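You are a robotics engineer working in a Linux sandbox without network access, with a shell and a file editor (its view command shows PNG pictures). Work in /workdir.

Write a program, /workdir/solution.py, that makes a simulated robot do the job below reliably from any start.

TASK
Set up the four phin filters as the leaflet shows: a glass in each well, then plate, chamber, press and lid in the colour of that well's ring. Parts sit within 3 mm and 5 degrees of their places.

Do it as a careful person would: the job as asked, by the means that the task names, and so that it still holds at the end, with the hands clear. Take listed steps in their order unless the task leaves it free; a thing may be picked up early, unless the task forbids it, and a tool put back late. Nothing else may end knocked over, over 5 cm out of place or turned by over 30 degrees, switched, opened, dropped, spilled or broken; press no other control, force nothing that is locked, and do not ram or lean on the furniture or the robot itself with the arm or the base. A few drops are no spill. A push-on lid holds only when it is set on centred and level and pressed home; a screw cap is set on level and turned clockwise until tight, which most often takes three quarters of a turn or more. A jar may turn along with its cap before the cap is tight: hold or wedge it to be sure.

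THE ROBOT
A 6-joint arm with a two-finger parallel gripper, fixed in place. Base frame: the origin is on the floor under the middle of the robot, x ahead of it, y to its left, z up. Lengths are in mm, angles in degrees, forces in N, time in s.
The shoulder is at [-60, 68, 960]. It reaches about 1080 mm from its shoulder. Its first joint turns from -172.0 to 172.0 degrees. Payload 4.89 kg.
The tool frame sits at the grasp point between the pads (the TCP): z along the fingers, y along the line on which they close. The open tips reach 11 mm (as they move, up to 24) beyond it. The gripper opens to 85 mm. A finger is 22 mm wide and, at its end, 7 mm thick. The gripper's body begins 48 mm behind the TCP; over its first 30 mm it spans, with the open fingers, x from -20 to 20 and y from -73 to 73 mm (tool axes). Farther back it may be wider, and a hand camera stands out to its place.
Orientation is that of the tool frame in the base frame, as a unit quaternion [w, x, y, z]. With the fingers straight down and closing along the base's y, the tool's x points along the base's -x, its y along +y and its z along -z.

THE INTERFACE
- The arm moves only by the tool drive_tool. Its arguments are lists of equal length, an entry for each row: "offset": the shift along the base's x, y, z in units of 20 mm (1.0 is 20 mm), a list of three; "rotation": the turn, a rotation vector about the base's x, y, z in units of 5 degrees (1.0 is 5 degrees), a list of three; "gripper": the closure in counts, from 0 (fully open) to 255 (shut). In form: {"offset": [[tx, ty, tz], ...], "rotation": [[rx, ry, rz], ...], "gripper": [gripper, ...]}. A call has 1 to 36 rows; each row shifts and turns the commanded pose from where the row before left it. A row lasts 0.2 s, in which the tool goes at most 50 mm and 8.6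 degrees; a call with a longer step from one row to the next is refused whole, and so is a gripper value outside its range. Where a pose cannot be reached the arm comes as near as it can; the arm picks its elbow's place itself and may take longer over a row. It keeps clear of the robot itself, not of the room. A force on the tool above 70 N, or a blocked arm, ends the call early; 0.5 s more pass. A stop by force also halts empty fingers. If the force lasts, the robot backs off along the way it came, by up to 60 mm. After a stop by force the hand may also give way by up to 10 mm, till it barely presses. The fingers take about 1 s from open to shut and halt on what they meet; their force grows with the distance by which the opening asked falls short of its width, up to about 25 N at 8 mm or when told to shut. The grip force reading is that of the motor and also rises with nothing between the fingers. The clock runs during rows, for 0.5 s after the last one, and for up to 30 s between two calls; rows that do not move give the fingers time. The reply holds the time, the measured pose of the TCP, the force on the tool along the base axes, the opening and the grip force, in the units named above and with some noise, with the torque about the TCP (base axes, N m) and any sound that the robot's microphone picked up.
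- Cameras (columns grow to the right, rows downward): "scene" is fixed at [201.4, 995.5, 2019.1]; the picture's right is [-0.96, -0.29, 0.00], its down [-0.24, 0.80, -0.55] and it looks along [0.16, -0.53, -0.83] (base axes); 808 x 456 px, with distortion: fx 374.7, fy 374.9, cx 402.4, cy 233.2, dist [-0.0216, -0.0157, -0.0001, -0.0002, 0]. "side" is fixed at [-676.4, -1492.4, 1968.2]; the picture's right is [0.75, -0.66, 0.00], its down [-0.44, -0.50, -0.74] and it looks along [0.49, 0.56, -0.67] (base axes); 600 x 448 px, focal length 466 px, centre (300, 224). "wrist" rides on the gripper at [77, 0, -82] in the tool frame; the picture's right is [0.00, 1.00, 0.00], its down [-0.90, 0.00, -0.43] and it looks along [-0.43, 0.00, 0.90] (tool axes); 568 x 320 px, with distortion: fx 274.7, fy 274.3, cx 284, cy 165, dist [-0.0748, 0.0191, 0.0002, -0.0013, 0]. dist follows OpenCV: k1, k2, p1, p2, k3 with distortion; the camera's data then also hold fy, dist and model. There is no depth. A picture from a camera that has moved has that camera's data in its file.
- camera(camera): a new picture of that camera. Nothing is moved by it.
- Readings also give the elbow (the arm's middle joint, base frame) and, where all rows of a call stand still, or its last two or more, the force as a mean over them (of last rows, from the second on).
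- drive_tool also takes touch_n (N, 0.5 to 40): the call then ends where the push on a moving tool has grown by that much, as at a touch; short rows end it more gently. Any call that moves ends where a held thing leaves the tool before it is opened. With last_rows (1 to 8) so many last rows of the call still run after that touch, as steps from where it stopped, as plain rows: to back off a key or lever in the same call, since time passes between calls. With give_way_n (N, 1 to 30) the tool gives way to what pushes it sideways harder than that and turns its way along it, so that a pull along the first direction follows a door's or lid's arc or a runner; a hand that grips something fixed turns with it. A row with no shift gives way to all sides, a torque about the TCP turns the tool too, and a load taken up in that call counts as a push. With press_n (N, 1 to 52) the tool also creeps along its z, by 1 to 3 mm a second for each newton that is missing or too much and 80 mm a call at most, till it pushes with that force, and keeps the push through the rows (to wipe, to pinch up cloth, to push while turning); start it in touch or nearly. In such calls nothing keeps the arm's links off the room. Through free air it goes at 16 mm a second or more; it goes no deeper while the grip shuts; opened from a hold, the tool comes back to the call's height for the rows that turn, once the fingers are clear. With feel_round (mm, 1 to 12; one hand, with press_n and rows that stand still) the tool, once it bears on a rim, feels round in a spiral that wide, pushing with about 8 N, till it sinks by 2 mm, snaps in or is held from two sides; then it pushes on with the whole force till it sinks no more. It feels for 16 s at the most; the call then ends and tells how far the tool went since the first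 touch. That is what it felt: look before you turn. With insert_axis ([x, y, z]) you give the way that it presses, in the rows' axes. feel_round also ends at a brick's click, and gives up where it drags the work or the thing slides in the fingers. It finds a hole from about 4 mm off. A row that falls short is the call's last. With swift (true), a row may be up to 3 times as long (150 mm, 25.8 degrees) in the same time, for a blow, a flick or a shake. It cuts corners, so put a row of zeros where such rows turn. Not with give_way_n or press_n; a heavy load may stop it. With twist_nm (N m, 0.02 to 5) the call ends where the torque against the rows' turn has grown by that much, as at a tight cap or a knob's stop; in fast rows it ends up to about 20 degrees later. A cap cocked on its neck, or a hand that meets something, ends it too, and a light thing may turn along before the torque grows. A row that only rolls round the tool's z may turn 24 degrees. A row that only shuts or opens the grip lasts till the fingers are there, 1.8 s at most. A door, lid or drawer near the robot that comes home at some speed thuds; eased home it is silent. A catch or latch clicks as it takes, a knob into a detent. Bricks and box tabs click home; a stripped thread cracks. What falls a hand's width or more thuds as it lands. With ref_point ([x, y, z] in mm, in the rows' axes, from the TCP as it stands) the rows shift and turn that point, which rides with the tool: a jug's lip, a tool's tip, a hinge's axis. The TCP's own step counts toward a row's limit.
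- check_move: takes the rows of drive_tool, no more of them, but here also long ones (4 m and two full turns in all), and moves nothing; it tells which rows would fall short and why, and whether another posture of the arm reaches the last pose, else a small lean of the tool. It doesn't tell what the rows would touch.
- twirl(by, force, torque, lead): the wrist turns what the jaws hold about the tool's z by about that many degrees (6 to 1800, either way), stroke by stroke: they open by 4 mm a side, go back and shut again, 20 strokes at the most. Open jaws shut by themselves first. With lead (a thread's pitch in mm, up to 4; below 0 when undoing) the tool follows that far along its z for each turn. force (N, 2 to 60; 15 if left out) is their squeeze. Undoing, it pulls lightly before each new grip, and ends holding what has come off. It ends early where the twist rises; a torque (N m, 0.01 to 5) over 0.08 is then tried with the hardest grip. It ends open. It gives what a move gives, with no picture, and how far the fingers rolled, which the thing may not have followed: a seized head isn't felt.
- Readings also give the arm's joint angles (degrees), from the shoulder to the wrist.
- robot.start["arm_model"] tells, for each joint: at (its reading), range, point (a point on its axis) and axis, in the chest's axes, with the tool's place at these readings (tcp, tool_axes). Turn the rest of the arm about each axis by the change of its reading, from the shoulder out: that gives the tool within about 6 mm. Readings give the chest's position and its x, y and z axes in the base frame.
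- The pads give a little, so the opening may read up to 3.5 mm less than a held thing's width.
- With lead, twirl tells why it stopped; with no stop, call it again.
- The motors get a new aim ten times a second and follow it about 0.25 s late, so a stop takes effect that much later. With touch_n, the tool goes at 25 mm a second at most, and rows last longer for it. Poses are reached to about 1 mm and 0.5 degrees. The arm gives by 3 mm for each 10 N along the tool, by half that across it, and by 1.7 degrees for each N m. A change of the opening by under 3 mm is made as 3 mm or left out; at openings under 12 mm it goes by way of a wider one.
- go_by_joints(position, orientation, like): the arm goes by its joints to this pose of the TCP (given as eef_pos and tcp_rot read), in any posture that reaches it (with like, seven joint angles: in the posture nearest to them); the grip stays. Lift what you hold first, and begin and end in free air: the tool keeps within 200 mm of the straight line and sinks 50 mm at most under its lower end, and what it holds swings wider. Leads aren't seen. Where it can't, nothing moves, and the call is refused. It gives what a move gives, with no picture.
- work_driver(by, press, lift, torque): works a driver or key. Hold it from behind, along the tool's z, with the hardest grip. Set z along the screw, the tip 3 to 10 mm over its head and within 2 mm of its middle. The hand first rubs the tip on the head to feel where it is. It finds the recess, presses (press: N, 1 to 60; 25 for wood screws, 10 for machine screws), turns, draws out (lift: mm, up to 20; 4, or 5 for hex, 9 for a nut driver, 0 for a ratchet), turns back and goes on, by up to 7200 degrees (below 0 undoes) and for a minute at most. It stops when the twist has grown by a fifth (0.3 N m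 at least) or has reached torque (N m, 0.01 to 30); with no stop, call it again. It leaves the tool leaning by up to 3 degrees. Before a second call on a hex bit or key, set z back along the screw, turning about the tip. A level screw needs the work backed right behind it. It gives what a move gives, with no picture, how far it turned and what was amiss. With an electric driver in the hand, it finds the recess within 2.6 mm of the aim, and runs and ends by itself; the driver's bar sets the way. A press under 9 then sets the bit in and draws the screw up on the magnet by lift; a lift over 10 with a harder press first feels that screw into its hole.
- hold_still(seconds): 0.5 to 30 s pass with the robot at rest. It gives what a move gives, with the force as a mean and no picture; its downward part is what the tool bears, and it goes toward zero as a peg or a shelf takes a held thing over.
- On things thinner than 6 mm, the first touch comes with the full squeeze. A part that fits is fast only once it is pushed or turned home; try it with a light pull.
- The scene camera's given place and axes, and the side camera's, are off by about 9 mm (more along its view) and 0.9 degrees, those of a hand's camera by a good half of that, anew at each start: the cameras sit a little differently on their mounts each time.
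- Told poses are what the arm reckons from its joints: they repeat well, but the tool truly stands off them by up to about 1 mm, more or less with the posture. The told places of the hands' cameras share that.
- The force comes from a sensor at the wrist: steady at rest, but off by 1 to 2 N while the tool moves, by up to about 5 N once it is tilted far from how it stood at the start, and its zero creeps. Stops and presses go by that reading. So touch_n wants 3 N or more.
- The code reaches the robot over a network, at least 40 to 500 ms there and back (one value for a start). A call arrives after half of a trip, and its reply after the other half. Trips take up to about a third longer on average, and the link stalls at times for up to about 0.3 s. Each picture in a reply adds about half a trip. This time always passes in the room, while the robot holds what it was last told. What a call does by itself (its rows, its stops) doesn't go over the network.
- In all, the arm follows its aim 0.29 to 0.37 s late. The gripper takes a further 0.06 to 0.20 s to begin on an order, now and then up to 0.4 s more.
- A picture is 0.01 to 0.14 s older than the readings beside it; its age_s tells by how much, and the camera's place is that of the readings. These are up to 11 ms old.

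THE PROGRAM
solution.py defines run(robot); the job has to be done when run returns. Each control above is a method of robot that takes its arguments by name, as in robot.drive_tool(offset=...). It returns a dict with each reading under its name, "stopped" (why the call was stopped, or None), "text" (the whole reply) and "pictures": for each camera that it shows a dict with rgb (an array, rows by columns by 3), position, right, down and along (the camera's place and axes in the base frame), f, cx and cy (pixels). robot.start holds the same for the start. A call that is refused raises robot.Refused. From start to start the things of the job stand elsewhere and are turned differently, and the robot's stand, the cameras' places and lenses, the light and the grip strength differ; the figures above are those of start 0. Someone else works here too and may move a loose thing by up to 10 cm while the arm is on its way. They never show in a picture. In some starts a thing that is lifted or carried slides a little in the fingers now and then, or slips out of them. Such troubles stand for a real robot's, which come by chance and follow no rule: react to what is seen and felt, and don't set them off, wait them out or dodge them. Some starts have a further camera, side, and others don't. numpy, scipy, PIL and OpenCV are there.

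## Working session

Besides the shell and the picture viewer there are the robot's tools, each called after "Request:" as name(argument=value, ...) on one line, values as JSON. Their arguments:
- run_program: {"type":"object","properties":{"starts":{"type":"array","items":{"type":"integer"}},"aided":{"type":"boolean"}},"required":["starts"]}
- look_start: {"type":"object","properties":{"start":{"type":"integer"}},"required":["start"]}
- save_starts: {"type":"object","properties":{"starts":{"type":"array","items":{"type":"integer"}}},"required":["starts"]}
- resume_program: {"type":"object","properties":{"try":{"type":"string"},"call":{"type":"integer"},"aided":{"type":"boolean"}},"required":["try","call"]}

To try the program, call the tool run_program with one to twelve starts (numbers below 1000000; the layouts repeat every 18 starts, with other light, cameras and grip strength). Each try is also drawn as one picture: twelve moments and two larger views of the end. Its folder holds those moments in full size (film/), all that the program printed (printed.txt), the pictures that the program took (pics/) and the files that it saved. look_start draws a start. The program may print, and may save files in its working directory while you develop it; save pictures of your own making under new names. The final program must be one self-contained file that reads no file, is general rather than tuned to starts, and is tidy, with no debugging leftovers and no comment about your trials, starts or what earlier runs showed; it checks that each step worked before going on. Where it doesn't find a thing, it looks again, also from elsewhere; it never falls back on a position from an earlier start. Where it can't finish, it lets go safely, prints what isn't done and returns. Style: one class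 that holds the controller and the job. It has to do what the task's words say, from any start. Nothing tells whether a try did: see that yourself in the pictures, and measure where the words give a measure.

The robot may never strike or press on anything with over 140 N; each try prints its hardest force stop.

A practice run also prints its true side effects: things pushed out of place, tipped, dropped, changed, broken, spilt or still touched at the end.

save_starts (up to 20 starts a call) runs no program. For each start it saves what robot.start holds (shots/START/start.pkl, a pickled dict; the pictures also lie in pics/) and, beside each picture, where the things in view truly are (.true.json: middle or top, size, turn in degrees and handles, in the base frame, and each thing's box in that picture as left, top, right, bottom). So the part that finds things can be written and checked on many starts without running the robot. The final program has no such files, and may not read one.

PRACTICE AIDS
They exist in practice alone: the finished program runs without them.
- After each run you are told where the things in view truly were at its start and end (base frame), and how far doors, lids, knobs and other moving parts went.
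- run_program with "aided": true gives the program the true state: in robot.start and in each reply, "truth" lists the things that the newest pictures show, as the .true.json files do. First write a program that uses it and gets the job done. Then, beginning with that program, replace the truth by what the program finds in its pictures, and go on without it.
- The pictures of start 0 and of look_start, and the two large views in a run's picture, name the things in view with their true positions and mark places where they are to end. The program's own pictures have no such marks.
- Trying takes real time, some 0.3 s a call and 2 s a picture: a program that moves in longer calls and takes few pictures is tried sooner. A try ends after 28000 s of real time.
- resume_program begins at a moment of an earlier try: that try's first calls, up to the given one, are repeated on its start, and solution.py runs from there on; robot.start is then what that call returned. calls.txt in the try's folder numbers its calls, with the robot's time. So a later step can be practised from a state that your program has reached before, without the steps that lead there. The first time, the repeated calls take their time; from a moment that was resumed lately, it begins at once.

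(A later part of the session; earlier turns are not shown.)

Request:
run_program(starts=[7,8,9,10,11,12,13,14,15,16,17,18], aided=true)

```text
start 7: the program ran to its end; ended at 1006 s after 447 calls; force stops 0; side effects: none; picture: runs/010_start7/film.png
truly, at the start (base frame, mm): phin carrier middle [598.0, 432.0, 743.0], turned -89.0 degrees; phin glass middle [650.0, 242.0, 772.0], turned -81.0 degrees; red phin plate middle [663.0, 750.0, 743.0], turned -90.0 degrees; red phin chamber middle [519.0, 121.0, 761.0], turned -81.0 degrees; red phin press middle [590.0, 600.0, 755.0], turned -90.0 degrees; red phin lid middle [442.0, 798.0, 746.0], turned -90.0 degrees; phin glass middle [665.0, 145.0, 772.0], turned -81.0 degrees; gold phin plate middle [663.0, 650.0, 743.0], turned -90.0 degrees; gold phin chamber middle [584.0, 182.0, 761.0], turned -81.0 degrees; gold phin press middle [590.0, 700.0, 755.0], turned -90.0 degrees; gold phin lid middle [454.0, 61.0, 746.0], turned -81.0 degrees; phin glass middle [681.0, 48.0, 772.0], turned -81.0 degrees; blue phin plate middle [517.0, 650.0, 743.0], turned -90.0 degrees; blue phin chamber middle [535.0, 25.0, 761.0], turned -81.0 degrees; blue phin press middle [442.0, 700.0, 755.0], turned -90.0 degrees; blue phin lid middle [438.0, 158.0, 746.0], turned -81.0 degrees
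truly, at the end (base frame, mm): phin carrier middle [598.0, 432.0, 743.0], turned -89.0 degrees; phin glass middle [650.0, 381.0, 780.0], turned -70.0 degrees; red phin plate middle [650.0, 485.0, 819.0], turned -107.0 degrees; red phin chamber middle [650.0, 485.0, 846.0], turned -56.0 degrees; red phin press middle [650.0, 485.0, 843.0], turned -49.0 degrees; red phin lid middle [649.0, 485.0, 879.0], turned -121.0 degrees; phin glass middle [650.0, 485.0, 780.0], turned -55.0 degrees; gold phin plate middle [650.0, 380.0, 819.0], turned -104.0 degrees; gold phin chamber middle [650.0, 381.0, 846.0], turned -67.0 degrees; gold phin press middle [650.0, 381.0, 843.0], turned -109.0 degrees; gold phin lid middle [649.0, 381.0, 879.0], turned -56.0 degrees; phin glass middle [545.0, 484.0, 780.0], turned -41.0 degrees; blue phin plate middle [546.0, 484.0, 819.0], turned -99.0 degrees; blue phin chamber middle [545.0, 485.0, 846.0], turned -39.0 degrees; blue phin press middle [546.0, 484.0, 843.0], turned -106.0 degrees; blue phin lid middle [545.0, 484.0, 879.0], turned -58.0 degrees
layers {'red': 5, 'gold': 5, 'green': 5, 'blue': 5} sim 1006 real 487 pics 116

start 8: the program ran to its end; ended at 744 s after 359 calls; force stops 1, the hardest at 71 N; side effects: none; picture: runs/010_start8/film.png
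truly, at the start (base frame, mm): phin carrier middle [540.0, 510.0, 743.0], turned 7.0 degrees; phin glass middle [617.0, 328.0, 772.0], turned -90.0 degrees; red phin plate middle [618.0, 833.0, 743.0], turned -95.0 degrees; red phin chamber middle [469.0, 230.0, 761.0], turned -90.0 degrees; red phin press middle [533.0, 689.0, 755.0], turned -95.0 degrees; red phin lid middle [401.0, 898.0, 746.0], turned -95.0 degrees; phin glass middle [617.0, 230.0, 772.0], turned -90.0 degrees; gold phin plate middle [610.0, 733.0, 743.0], turned -95.0 degrees; gold phin chamber middle [543.0, 279.0, 761.0], turned -90.0 degrees; gold phin press middle [541.0, 789.0, 755.0], turned -95.0 degrees; gold phin lid middle [395.0, 181.0, 746.0], turned -90.0 degrees; phin glass middle [617.0, 132.0, 772.0], turned -90.0 degrees; blue phin plate middle [465.0, 744.0, 743.0], turned -95.0 degrees; blue phin chamber middle [469.0, 132.0, 761.0], turned -90.0 degrees; blue phin press middle [394.0, 800.0, 755.0], turned -95.0 degrees; blue phin lid middle [395.0, 279.0, 746.0], turned -90.0 degrees
truly, at the end (base frame, mm): phin carrier middle [540.0, 510.0, 743.0], turned 7.0 degrees; phin glass middle [494.0, 452.0, 780.0], turned -74.0 degrees; red phin plate middle [483.0, 554.0, 819.0], turned -97.0 degrees; red phin chamber middle [483.0, 555.0, 846.0], turned -67.0 degrees; red phin press middle [484.0, 555.0, 843.0], turned -66.0 degrees; red phin lid middle [484.0, 555.0, 879.0], turned -101.0 degrees; phin glass middle [584.0, 568.0, 780.0], turned -65.0 degrees; gold phin plate middle [583.0, 568.0, 819.0], turned -100.0 degrees; gold phin chamber middle [464.0, 745.0, 761.0], turned -58.0 degrees; gold phin press middle [541.0, 789.0, 755.0], turned -95.0 degrees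; gold phin lid middle [395.0, 181.0, 746.0], turned -90.0 degrees; phin glass middle [597.0, 465.0, 780.0], turned -63.0 degrees; blue phin plate middle [493.0, 453.0, 819.0], turned -111.0 degrees; blue phin chamber middle [493.0, 454.0, 846.0], turned -62.0 degrees; blue phin press middle [494.0, 455.0, 843.0], turned -116.0 degrees; blue phin lid middle [493.0, 454.0, 879.0], turned -84.0 degrees
 441.8 p58 install gold 2 False
 600.7 STOP stopped in row 26: the force on the tool passed its limit at 71 N (the readings are from after the stop); the commanded pose is now the measured one [ 504.1  574.1  901.9 -104.2   29.9    
 600.7 p76 install green 3 False
layers {'red': 5, 'gold': 2, 'green': 3, 'blue': 5} sim 744 real 390 pics 93

start 9: the program ran to its end; ended at 736 s after 354 calls; force stops 0; side effects: none; picture: runs/010_start9/film.png
truly, at the start (base frame, mm): phin carrier middle [577.0, 461.0, 743.0], turned 174.0 degrees; phin glass middle [656.0, 283.0, 772.0], turned -90.0 degrees; red phin plate middle [661.0, 788.0, 743.0], turned -96.0 degrees; red phin chamber middle [508.0, 186.0, 761.0], turned -90.0 degrees; red phin press middle [572.0, 647.0, 755.0], turned -96.0 degrees; red phin lid middle [446.0, 860.0, 746.0], turned -96.0 degrees; phin glass middle [656.0, 185.0, 772.0], turned -90.0 degrees; gold phin plate middle [650.0, 689.0, 743.0], turned -96.0 degrees; gold phin chamber middle [582.0, 234.0, 761.0], turned -90.0 degrees; gold phin press middle [583.0, 746.0, 755.0], turned -96.0 degrees; gold phin lid middle [434.0, 137.0, 746.0], turned -90.0 degrees; phin glass middle [656.0, 87.0, 772.0], turned -90.0 degrees; blue phin plate middle [505.0, 704.0, 743.0], turned -96.0 degrees; blue phin chamber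 middle [508.0, 88.0, 761.0], turned -90.0 degrees; blue phin press middle [436.0, 762.0, 755.0], turned -96.0 degrees; blue phin lid middle [434.0, 235.0, 746.0], turned -90.0 degrees
truly, at the end (base frame, mm): phin carrier middle [577.0, 461.0, 743.0], turned 174.0 degrees; phin glass middle [583.0, 133.0, 772.0], turned -98.0 degrees; red phin plate middle [624.0, 404.0, 819.0], turned -112.0 degrees; red phin chamber middle [624.0, 404.0, 846.0], turned -67.0 degrees; red phin press middle [625.0, 404.0, 843.0], turned -110.0 degrees; red phin lid middle [623.0, 404.0, 879.0], turned -127.0 degrees; phin glass middle [521.0, 414.0, 780.0], turned -65.0 degrees; gold phin plate middle [521.0, 413.0, 819.0], turned -103.0 degrees; gold phin chamber middle [521.0, 414.0, 846.0], turned -79.0 degrees; gold phin press middle [521.0, 415.0, 843.0], turned -106.0 degrees; gold phin lid middle [521.0, 414.0, 879.0], turned -68.0 degrees; phin glass middle [634.0, 507.0, 780.0], turned -58.0 degrees; blue phin plate middle [635.0, 507.0, 819.0], turned -121.0 degrees; blue phin chamber middle [634.0, 508.0, 846.0], turned -60.0 degrees; blue phin press middle [635.0, 508.0, 843.0], turned -119.0 degrees; blue phin lid middle [634.0, 507.0, 879.0], turned -87.0 degrees
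 177.6 p24 install green 0 False
layers {'red': 5, 'gold': 5, 'green': 0, 'blue': 5} sim 736 real 428 pics 93

start 10: the program ran to its end; ended at 864 s after 437 calls; force stops 0; side effects: none; picture: runs/010_start10/film.png
truly, at the start (base frame, mm): phin carrier middle [507.0, 421.0, 743.0], turned -86.0 degrees; phin glass middle [605.0, 228.0, 772.0], turned -93.0 degrees; red phin plate middle [595.0, 754.0, 743.0], turned -86.0 degrees; red phin chamber middle [452.0, 139.0, 761.0], turned -93.0 degrees; red phin press middle [531.0, 600.0, 755.0], turned -86.0 degrees; red phin lid middle [371.0, 788.0, 746.0], turned -86.0 degrees; phin glass middle [599.0, 130.0, 772.0], turned -93.0 degrees; gold phin plate middle [601.0, 654.0, 743.0], turned -86.0 degrees; gold phin chamber middle [528.0, 183.0, 761.0], turned -93.0 degrees; gold phin press middle [525.0, 700.0, 755.0], turned -86.0 degrees; gold phin lid middle [375.0, 94.0, 746.0], turned -93.0 degrees; phin glass middle [594.0, 32.0, 772.0], turned -93.0 degrees; blue phin plate middle [455.0, 645.0, 743.0], turned -86.0 degrees; blue phin chamber middle [446.0, 41.0, 761.0], turned -93.0 degrees; blue phin press middle [377.0, 690.0, 755.0], turned -86.0 degrees; blue phin lid middle [381.0, 192.0, 746.0], turned -93.0 degrees
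truly, at the end (base frame, mm): phin carrier middle [507.0, 421.0, 743.0], turned -86.0 degrees; phin glass middle [450.0, 469.0, 780.0], turned -66.0 degrees; red phin plate middle [555.0, 477.0, 819.0], turned -97.0 degrees; red phin chamber middle [555.0, 477.0, 846.0], turned -59.0 degrees; red phin press middle [556.0, 477.0, 843.0], turned -94.0 degrees; red phin lid middle [555.0, 476.0, 879.0], turned -111.0 degrees; phin glass middle [459.0, 365.0, 780.0], turned -65.0 degrees; gold phin plate middle [563.0, 372.0, 819.0], turned -100.0 degrees; gold phin chamber middle [563.0, 373.0, 846.0], turned -88.0 degrees; gold phin press middle [564.0, 374.0, 843.0], turned -106.0 degrees; gold phin lid middle [563.0, 372.0, 879.0], turned -73.0 degrees; phin glass middle [562.0, 372.0, 780.0], turned -60.0 degrees; blue phin plate middle [451.0, 469.0, 819.0], turned -95.0 degrees; blue phin chamber middle [451.0, 469.0, 846.0], turned -49.0 degrees; blue phin press middle [451.0, 470.0, 843.0], turned -102.0 degrees; blue phin lid middle [451.0, 469.0, 879.0], turned -75.0 degrees
 591.6 p78 install red 3 False
layers {'red': 5, 'gold': 5, 'green': 5, 'blue': 5} sim 864 real 431 pics 114

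start 11: the program ran to its end; ended at 1029 s after 442 calls; force stops 0; side effects: none; picture: runs/010_start11/film.png
truly, at the start (base frame, mm): phin carrier middle [650.0, 399.0, 743.0], turned -88.0 degrees; phin glass middle [695.0, 229.0, 772.0], turned -88.0 degrees; red phin plate middle [704.0, 752.0, 743.0], turned -87.0 degrees; red phin chamber middle [551.0, 125.0, 761.0], turned -88.0 degrees; red phin press middle [639.0, 599.0, 755.0], turned -87.0 degrees; red phin lid middle [481.0, 789.0, 746.0], turned -87.0 degrees; phin glass middle [699.0, 131.0, 772.0], turned -88.0 degrees; gold phin plate middle [709.0, 652.0, 743.0], turned -87.0 degrees; gold phin chamber middle [623.0, 177.0, 761.0], turned -88.0 degrees; gold phin press middle [634.0, 699.0, 755.0], turned -87.0 degrees; gold phin lid middle [479.0, 73.0, 746.0], turned -88.0 degrees; phin glass middle [703.0, 33.0, 772.0], turned -88.0 degrees; blue phin plate middle [563.0, 645.0, 743.0], turned -87.0 degrees; blue phin chamber middle [555.0, 27.0, 761.0], turned -88.0 degrees; blue phin press middle [486.0, 692.0, 755.0], turned -87.0 degrees; blue phin lid middle [475.0, 171.0, 746.0], turned -88.0 degrees
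truly, at the end (base frame, mm): phin carrier middle [650.0, 399.0, 743.0], turned -88.0 degrees; phin glass middle [599.0, 345.0, 780.0], turned -74.0 degrees; red phin plate middle [699.0, 453.0, 819.0], turned -102.0 degrees; red phin chamber middle [699.0, 453.0, 846.0], turned -66.0 degrees; red phin press middle [699.0, 453.0, 843.0], turned -98.0 degrees; red phin lid middle [699.0, 453.0, 879.0], turned -114.0 degrees; phin glass middle [704.0, 349.0, 780.0], turned -71.0 degrees; gold phin plate middle [704.0, 349.0, 819.0], turned -104.0 degrees; gold phin chamber middle [704.0, 349.0, 846.0], turned -76.0 degrees; gold phin press middle [704.0, 349.0, 843.0], turned -109.0 degrees; gold phin lid middle [703.0, 349.0, 879.0], turned -70.0 degrees; phin glass middle [595.0, 449.0, 780.0], turned -50.0 degrees; blue phin plate middle [596.0, 448.0, 819.0], turned -99.0 degrees; blue phin chamber middle [596.0, 449.0, 846.0], turned -50.0 degrees; blue phin press middle [595.0, 449.0, 843.0], turned -105.0 degrees; blue phin lid middle [596.0, 448.0, 879.0], turned -70.0 degrees
layers {'red': 5, 'gold': 5, 'green': 5, 'blue': 5} sim 1028 real 482 pics 115

start 12: the program ran to its end; ended at 931 s after 444 calls; force stops 0; side effects: none; picture: runs/010_start12/film.png
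truly, at the start (base frame, mm): phin carrier middle [603.0, 419.0, 743.0], turned -7.0 degrees; phin glass middle [719.0, 235.0, 772.0], turned -92.0 degrees; red phin plate middle [711.0, 752.0, 743.0], turned -88.0 degrees; red phin chamber middle [567.0, 143.0, 761.0], turned -92.0 degrees; red phin press middle [642.0, 600.0, 755.0], turned -88.0 degrees; red phin lid middle [488.0, 793.0, 746.0], turned -88.0 degrees; phin glass middle [715.0, 137.0, 772.0], turned -92.0 degrees; gold phin plate middle [714.0, 652.0, 743.0], turned -88.0 degrees; gold phin chamber middle [643.0, 189.0, 761.0], turned -92.0 degrees; gold phin press middle [639.0, 700.0, 755.0], turned -88.0 degrees; gold phin lid middle [492.0, 96.0, 746.0], turned -92.0 degrees; phin glass middle [712.0, 39.0, 772.0], turned -92.0 degrees; blue phin plate middle [568.0, 648.0, 743.0], turned -88.0 degrees; blue phin chamber middle [564.0, 45.0, 761.0], turned -92.0 degrees; blue phin press middle [491.0, 695.0, 755.0], turned -88.0 degrees; blue phin lid middle [495.0, 194.0, 746.0], turned -92.0 degrees
truly, at the end (base frame, mm): phin carrier middle [603.0, 419.0, 743.0], turned -7.0 degrees; phin glass middle [544.0, 374.0, 780.0], turned -74.0 degrees; red phin plate middle [558.0, 477.0, 819.0], turned -94.0 degrees; red phin chamber middle [558.0, 477.0, 846.0], turned -65.0 degrees; red phin press middle [559.0, 477.0, 843.0], turned -90.0 degrees; red phin lid middle [557.0, 477.0, 879.0], turned -106.0 degrees; phin glass middle [661.0, 464.0, 780.0], turned -65.0 degrees; gold phin plate middle [662.0, 464.0, 819.0], turned -96.0 degrees; gold phin chamber middle [661.0, 464.0, 846.0], turned -72.0 degrees; gold phin press middle [661.0, 465.0, 843.0], turned -98.0 degrees; gold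 phin lid middle [661.0, 464.0, 879.0], turned -67.0 degrees; phin glass middle [648.0, 361.0, 780.0], turned -64.0 degrees; blue phin plate middle [545.0, 374.0, 819.0], turned -102.0 degrees; blue phin chamber middle [545.0, 375.0, 846.0], turned -63.0 degrees; blue phin press middle [545.0, 376.0, 843.0], turned -108.0 degrees; blue phin lid middle [544.0, 374.0, 879.0], turned -79.0 degrees
layers {'red': 5, 'gold': 5, 'green': 5, 'blue': 5} sim 930 real 469 pics 115

start 13: the program ran to its end; ended at 972 s after 443 calls; force stops 0; side effects: none; picture: runs/010_start13/film.png
truly, at the start (base frame, mm): phin carrier middle [686.0, 366.0, 743.0], turned -172.0 degrees; phin glass middle [767.0, 178.0, 772.0], turned -90.0 degrees; red phin plate middle [758.0, 692.0, 743.0], turned -90.0 degrees; red phin chamber middle [619.0, 54.0, 761.0], turned 179.0 degrees; red phin press middle [685.0, 542.0, 755.0], turned -90.0 degrees; red phin lid middle [537.0, 740.0, 746.0], turned -90.0 degrees; phin glass middle [767.0, 80.0, 772.0], turned -90.0 degrees; gold phin plate middle [758.0, 592.0, 743.0], turned -90.0 degrees; gold phin chamber middle [693.0, 129.0, 761.0], turned -90.0 degrees; gold phin press middle [685.0, 642.0, 755.0], turned -90.0 degrees; gold phin lid middle [545.0, 31.0, 746.0], turned -90.0 degrees; phin glass middle [767.0, -18.0, 772.0], turned -90.0 degrees; blue phin plate middle [612.0, 592.0, 743.0], turned -90.0 degrees; blue phin chamber middle [619.0, -18.0, 761.0], turned -90.0 degrees; blue phin press middle [537.0, 642.0, 755.0], turned -90.0 degrees; blue phin lid middle [545.0, 129.0, 746.0], turned -90.0 degrees
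truly, at the end (base frame, mm): phin carrier middle [686.0, 366.0, 743.0], turned -172.0 degrees; phin glass middle [731.0, 425.0, 780.0], turned -71.0 degrees; red phin plate middle [746.0, 321.0, 819.0], turned -110.0 degrees; red phin chamber middle [746.0, 322.0, 846.0], turned 148.0 degrees; red phin press middle [746.0, 321.0, 843.0], turned -86.0 degrees; red phin lid middle [745.0, 321.0, 879.0], turned -122.0 degrees; phin glass middle [627.0, 409.0, 780.0], turned -61.0 degrees; gold phin plate middle [642.0, 306.0, 819.0], turned -103.0 degrees; gold phin chamber middle [642.0, 306.0, 846.0], turned -74.0 degrees; gold phin press middle [642.0, 306.0, 843.0], turned -108.0 degrees; gold phin lid middle [642.0, 305.0, 879.0], turned -66.0 degrees; phin glass middle [642.0, 306.0, 780.0], turned -61.0 degrees; blue phin plate middle [731.0, 425.0, 819.0], turned -104.0 degrees; blue phin chamber middle [732.0, 424.0, 846.0], turned -56.0 degrees; blue phin press middle [732.0, 425.0, 843.0], turned -110.0 degrees; blue phin lid middle [731.0, 425.0, 879.0], turned -73.0 degrees
layers {'red': 5, 'gold': 5, 'green': 5, 'blue': 5} sim 972 real 461 pics 115

start 14: the program ran to its end; ended at 1047 s after 444 calls; force stops 0; side effects: none; picture: runs/010_start14/film.png
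truly, at the start (base frame, mm): phin carrier middle [589.0, 464.0, 743.0], turned -101.0 degrees; phin glass middle [667.0, 278.0, 772.0], turned -90.0 degrees; red phin plate middle [664.0, 798.0, 743.0], turned -93.0 degrees; red phin chamber middle [519.0, 180.0, 761.0], turned -90.0 degrees; red phin press middle [584.0, 652.0, 755.0], turned -93.0 degrees; red phin lid middle [445.0, 857.0, 746.0], turned -93.0 degrees; phin glass middle [667.0, 180.0, 772.0], turned -90.0 degrees; gold phin plate middle [659.0, 699.0, 743.0], turned -93.0 degrees; gold phin chamber middle [593.0, 229.0, 761.0], turned -90.0 degrees; gold phin press middle [588.0, 752.0, 755.0], turned -93.0 degrees; gold phin lid middle [445.0, 131.0, 746.0], turned -90.0 degrees; phin glass middle [667.0, 82.0, 772.0], turned -90.0 degrees; blue phin plate middle [513.0, 706.0, 743.0], turned -93.0 degrees; blue phin chamber middle [519.0, 82.0, 761.0], turned -90.0 degrees; blue phin press middle [441.0, 759.0, 755.0], turned -93.0 degrees; blue phin lid middle [445.0, 229.0, 746.0], turned -90.0 degrees
truly, at the end (base frame, mm): phin carrier middle [589.0, 464.0, 743.0], turned -101.0 degrees; phin glass middle [546.0, 525.0, 780.0], turned -68.0 degrees; red phin plate middle [650.0, 506.0, 819.0], turned -105.0 degrees; red phin chamber middle [650.0, 507.0, 846.0], turned -70.0 degrees; red phin press middle [650.0, 507.0, 843.0], turned -73.0 degrees; red phin lid middle [650.0, 506.0, 879.0], turned -118.0 degrees; phin glass middle [630.0, 403.0, 780.0], turned -71.0 degrees; gold phin plate middle [631.0, 403.0, 819.0], turned -106.0 degrees; gold phin chamber middle [632.0, 404.0, 846.0], turned -78.0 degrees; gold phin press middle [633.0, 404.0, 843.0], turned -112.0 degrees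; gold phin lid middle [631.0, 404.0, 879.0], turned -73.0 degrees; phin glass middle [528.0, 423.0, 780.0], turned -56.0 degrees; blue phin plate middle [547.0, 525.0, 819.0], turned -103.0 degrees; blue phin chamber middle [547.0, 525.0, 846.0], turned -54.0 degrees; blue phin press middle [548.0, 525.0, 843.0], turned -110.0 degrees; blue phin lid middle [547.0, 524.0, 879.0], turned -74.0 degrees
layers {'red': 5, 'gold': 5, 'green': 5, 'blue': 5} sim 1047 real 480 pics 115

start 15: the program ran to its end; ended at 145 s after 64 calls; force stops 0; side effects: none; picture: runs/010_start15/film.png
truly, at the start (base frame, mm): phin carrier middle [618.0, 476.0, 743.0], turned -85.0 degrees; phin glass middle [657.0, 290.0, 772.0], turned -87.0 degrees; red phin plate middle [663.0, 800.0, 743.0], turned -90.0 degrees; red phin chamber middle [515.0, 185.0, 761.0], turned -87.0 degrees; red phin press middle [590.0, 650.0, 755.0], turned -90.0 degrees; red phin lid middle [442.0, 848.0, 746.0], turned -90.0 degrees; phin glass middle [663.0, 192.0, 772.0], turned -87.0 degrees; gold phin plate middle [663.0, 700.0, 743.0], turned -90.0 degrees; gold phin chamber middle [586.0, 237.0, 761.0], turned -87.0 degrees; gold phin press middle [590.0, 750.0, 755.0], turned -90.0 degrees; gold phin lid middle [443.0, 132.0, 746.0], turned -87.0 degrees; phin glass middle [668.0, 94.0, 772.0], turned -87.0 degrees; blue phin plate middle [517.0, 700.0, 743.0], turned -90.0 degrees; blue phin chamber middle [520.0, 87.0, 761.0], turned -87.0 degrees; blue phin press middle [442.0, 750.0, 755.0], turned -90.0 degrees; blue phin lid middle [438.0, 230.0, 746.0], turned -87.0 degrees
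truly, at the end (base frame, mm): phin carrier middle [618.0, 476.0, 743.0], turned -85.0 degrees; phin glass middle [657.0, 290.0, 772.0], turned -87.0 degrees; red phin plate middle [663.0, 800.0, 743.0], turned -90.0 degrees; red phin chamber middle [515.0, 185.0, 761.0], turned -87.0 degrees; red phin press middle [590.0, 650.0, 755.0], turned -90.0 degrees; red phin lid middle [442.0, 848.0, 746.0], turned -90.0 degrees; phin glass middle [662.0, 194.0, 772.0], turned -85.0 degrees; gold phin plate middle [663.0, 700.0, 743.0], turned -90.0 degrees; gold phin chamber middle [586.0, 237.0, 761.0], turned -87.0 degrees; gold phin press middle [590.0, 750.0, 755.0], turned -90.0 degrees; gold phin lid middle [443.0, 132.0, 746.0], turned -87.0 degrees; phin glass middle [665.0, 532.0, 780.0], turned -55.0 degrees; blue phin plate middle [517.0, 700.0, 743.0], turned -90.0 degrees; blue phin chamber middle [520.0, 87.0, 761.0], turned -87.0 degrees; blue phin press middle [442.0, 750.0, 755.0], turned -90.0 degrees; blue phin lid middle [438.0, 230.0, 746.0], turned -87.0 degrees
 124.2 STOP stopped in row 6: the held thing left the tool; the commanded pose is now the measured one [660.9 191.9 859.7  17.8  -0.1  -0.2] w 31.8 F [-0.4, 0.1, -0.2]
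ntimeError: dropped

layers {'red': 1, 'gold': 0, 'green': 0, 'blue': 0} sim 145 real 125 pics 22

start 16: the program ran to its end; ended at 273 s after 126 calls; force stops 0; side effects: none; picture: runs/010_start16/film.png
truly, at the start (base frame, mm): phin carrier middle [632.0, 406.0, 743.0], turned -84.0 degrees; phin glass middle [650.0, 230.0, 772.0], turned -88.0 degrees; red phin plate middle [648.0, 748.0, 743.0], turned -87.0 degrees; red phin chamber middle [506.0, 127.0, 761.0], turned -88.0 degrees; red phin press middle [583.0, 595.0, 755.0], turned -87.0 degrees; red phin lid middle [425.0, 785.0, 746.0], turned -87.0 degrees; phin glass middle [654.0, 132.0, 772.0], turned -88.0 degrees; gold phin plate middle [653.0, 648.0, 743.0], turned -87.0 degrees; gold phin chamber middle [577.0, 157.0, 761.0], turned -16.0 degrees; gold phin press middle [578.0, 694.0, 755.0], turned -87.0 degrees; gold phin lid middle [433.0, 75.0, 746.0], turned -88.0 degrees; phin glass middle [657.0, 34.0, 772.0], turned -88.0 degrees; blue phin plate middle [507.0, 641.0, 743.0], turned -87.0 degrees; blue phin chamber middle [509.0, 29.0, 761.0], turned -88.0 degrees; blue phin press middle [430.0, 687.0, 755.0], turned -87.0 degrees; blue phin lid middle [430.0, 173.0, 746.0], turned -88.0 degrees
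truly, at the end (base frame, mm): phin carrier middle [632.0, 406.0, 743.0], turned -84.0 degrees; phin glass middle [585.0, 349.0, 780.0], turned -76.0 degrees; red phin plate middle [646.0, 749.0, 743.0], turned -84.0 degrees; red phin chamber middle [506.0, 127.0, 761.0], turned -88.0 degrees; red phin press middle [583.0, 595.0, 755.0], turned -87.0 degrees; red phin lid middle [425.0, 785.0, 746.0], turned -87.0 degrees; phin glass middle [689.0, 359.0, 780.0], turned -71.0 degrees; gold phin plate middle [653.0, 648.0, 743.0], turned -87.0 degrees; gold phin chamber middle [577.0, 157.0, 761.0], turned -16.0 degrees; gold phin press middle [578.0, 694.0, 755.0], turned -87.0 degrees; gold phin lid middle [433.0, 75.0, 746.0], turned -88.0 degrees; phin glass middle [575.0, 452.0, 780.0], turned -49.0 degrees; blue phin plate middle [507.0, 641.0, 743.0], turned -87.0 degrees; blue phin chamber middle [509.0, 29.0, 761.0], turned -88.0 degrees; blue phin press middle [430.0, 687.0, 755.0], turned -87.0 degrees; blue phin lid middle [430.0, 173.0, 746.0], turned -88.0 degrees
 253.2 STOP stopped in row 7: the held thing left the tool; the commanded pose is now the measured one [647.9 747.4 824.9  52.  -10.3   0.1] w 31.3 F [0.1, 1.0, 0.3]
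ntimeError: dropped

layers {'red': 1, 'gold': 1, 'green': 1, 'blue': 1} sim 272 real 211 pics 38

start 17: the program ran to its end; ended at 271 s after 104 calls; force stops 0; side effects: none; picture: runs/010_start17/film.png
truly, at the start (base frame, mm): phin carrier middle [689.0, 434.0, 743.0], turned -92.0 degrees; phin glass middle [692.0, 237.0, 772.0], turned -87.0 degrees; red phin plate middle [711.0, 749.0, 743.0], turned -90.0 degrees; red phin chamber middle [549.0, 132.0, 761.0], turned -87.0 degrees; red phin press middle [637.0, 600.0, 755.0], turned -90.0 degrees; red phin lid middle [490.0, 799.0, 746.0], turned -90.0 degrees; phin glass middle [696.0, 139.0, 772.0], turned -87.0 degrees; gold phin plate middle [710.0, 649.0, 743.0], turned -90.0 degrees; gold phin chamber middle [620.0, 185.0, 761.0], turned -87.0 degrees; gold phin press middle [638.0, 700.0, 755.0], turned -90.0 degrees; gold phin lid middle [477.0, 80.0, 746.0], turned -87.0 degrees; phin glass middle [701.0, 41.0, 772.0], turned -87.0 degrees; blue phin plate middle [564.0, 650.0, 743.0], turned -90.0 degrees; blue phin chamber middle [553.0, 34.0, 761.0], turned -87.0 degrees; blue phin press middle [490.0, 701.0, 755.0], turned -90.0 degrees; blue phin lid middle [472.0, 178.0, 746.0], turned -87.0 degrees
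truly, at the end (base frame, mm): phin carrier middle [689.0, 434.0, 743.0], turned -92.0 degrees; phin glass middle [636.0, 384.0, 780.0], turned -74.0 degrees; red phin plate middle [711.0, 749.0, 743.0], turned -90.0 degrees; red phin chamber middle [549.0, 132.0, 761.0], turned -87.0 degrees; red phin press middle [637.0, 600.0, 755.0], turned -90.0 degrees; red phin lid middle [490.0, 799.0, 746.0], turned -90.0 degrees; phin glass middle [739.0, 381.0, 780.0], turned -71.0 degrees; gold phin plate middle [710.0, 649.0, 743.0], turned -90.0 degrees; gold phin chamber middle [620.0, 185.0, 761.0], turned -87.0 degrees; gold phin press middle [638.0, 700.0, 755.0], turned -90.0 degrees; gold phin lid middle [477.0, 80.0, 746.0], turned -87.0 degrees; phin glass middle [687.0, 223.0, 772.0], turned -79.0 degrees; blue phin plate middle [564.0, 650.0, 743.0], turned -90.0 degrees; blue phin chamber middle [553.0, 34.0, 761.0], turned -87.0 degrees; blue phin press middle [490.0, 701.0, 755.0], turned -90.0 degrees; blue phin lid middle [472.0, 178.0, 746.0], turned -87.0 degrees
 251.3 STOP stopped in row 14: the held thing left the tool; the commanded pose is now the measured one [686.7 283.4 912.2  22.1  -0.2  -0. ] w 4.8 F [0.8, 0.1, -0.4]
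ntimeError: dropped

layers {'red': 1, 'gold': 1, 'green': 1, 'blue': 0} sim 270 real 178 pics 32

start 18: the program ran to its end; ended at 977 s after 452 calls; force stops 0; side effects: none; picture: runs/010_start18/film.png
truly, at the start (base frame, mm): phin carrier middle [516.0, 514.0, 743.0], turned 100.0 degrees; phin glass middle [618.0, 327.0, 772.0], turned -88.0 degrees; red phin plate middle [610.0, 844.0, 743.0], turned -90.0 degrees; red phin chamber middle [474.0, 224.0, 761.0], turned -88.0 degrees; red phin press middle [536.0, 695.0, 755.0], turned -90.0 degrees; red phin lid middle [389.0, 893.0, 746.0], turned -90.0 degrees; phin glass middle [622.0, 229.0, 772.0], turned -88.0 degrees; gold phin plate middle [609.0, 744.0, 743.0], turned -90.0 degrees; gold phin chamber middle [546.0, 275.0, 761.0], turned -88.0 degrees; gold phin press middle [537.0, 795.0, 755.0], turned -90.0 degrees; gold phin lid middle [402.0, 172.0, 746.0], turned -88.0 degrees; phin glass middle [625.0, 131.0, 772.0], turned -88.0 degrees; blue phin plate middle [463.0, 745.0, 743.0], turned -90.0 degrees; blue phin chamber middle [477.0, 126.0, 761.0], turned -88.0 degrees; blue phin press middle [389.0, 795.0, 755.0], turned -90.0 degrees; blue phin lid middle [398.0, 270.0, 746.0], turned -88.0 degrees
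truly, at the end (base frame, mm): phin carrier middle [516.0, 514.0, 743.0], turned 100.0 degrees; phin glass middle [577.0, 471.0, 780.0], turned -76.0 degrees; red phin plate middle [475.0, 453.0, 819.0], turned -99.0 degrees; red phin chamber middle [476.0, 453.0, 846.0], turned -69.0 degrees; red phin press middle [476.0, 454.0, 843.0], turned -64.0 degrees; red phin lid middle [476.0, 453.0, 879.0], turned -113.0 degrees; phin glass middle [456.0, 555.0, 780.0], turned -57.0 degrees; gold phin plate middle [456.0, 556.0, 819.0], turned -90.0 degrees; gold phin chamber middle [457.0, 557.0, 846.0], turned -70.0 degrees; gold phin press middle [458.0, 557.0, 843.0], turned -99.0 degrees; gold phin lid middle [456.0, 556.0, 879.0], turned -60.0 degrees; phin glass middle [558.0, 573.0, 780.0], turned -116.0 degrees; blue phin plate middle [577.0, 472.0, 819.0], turned -110.0 degrees; blue phin chamber middle [577.0, 472.0, 846.0], turned -63.0 degrees; blue phin press middle [578.0, 472.0, 843.0], turned -121.0 degrees; blue phin lid middle [577.0, 472.0, 879.0], turned -85.0 degrees
layers {'red': 5, 'gold': 5, 'green': 5, 'blue': 5} sim 977 real 481 pics 116
```

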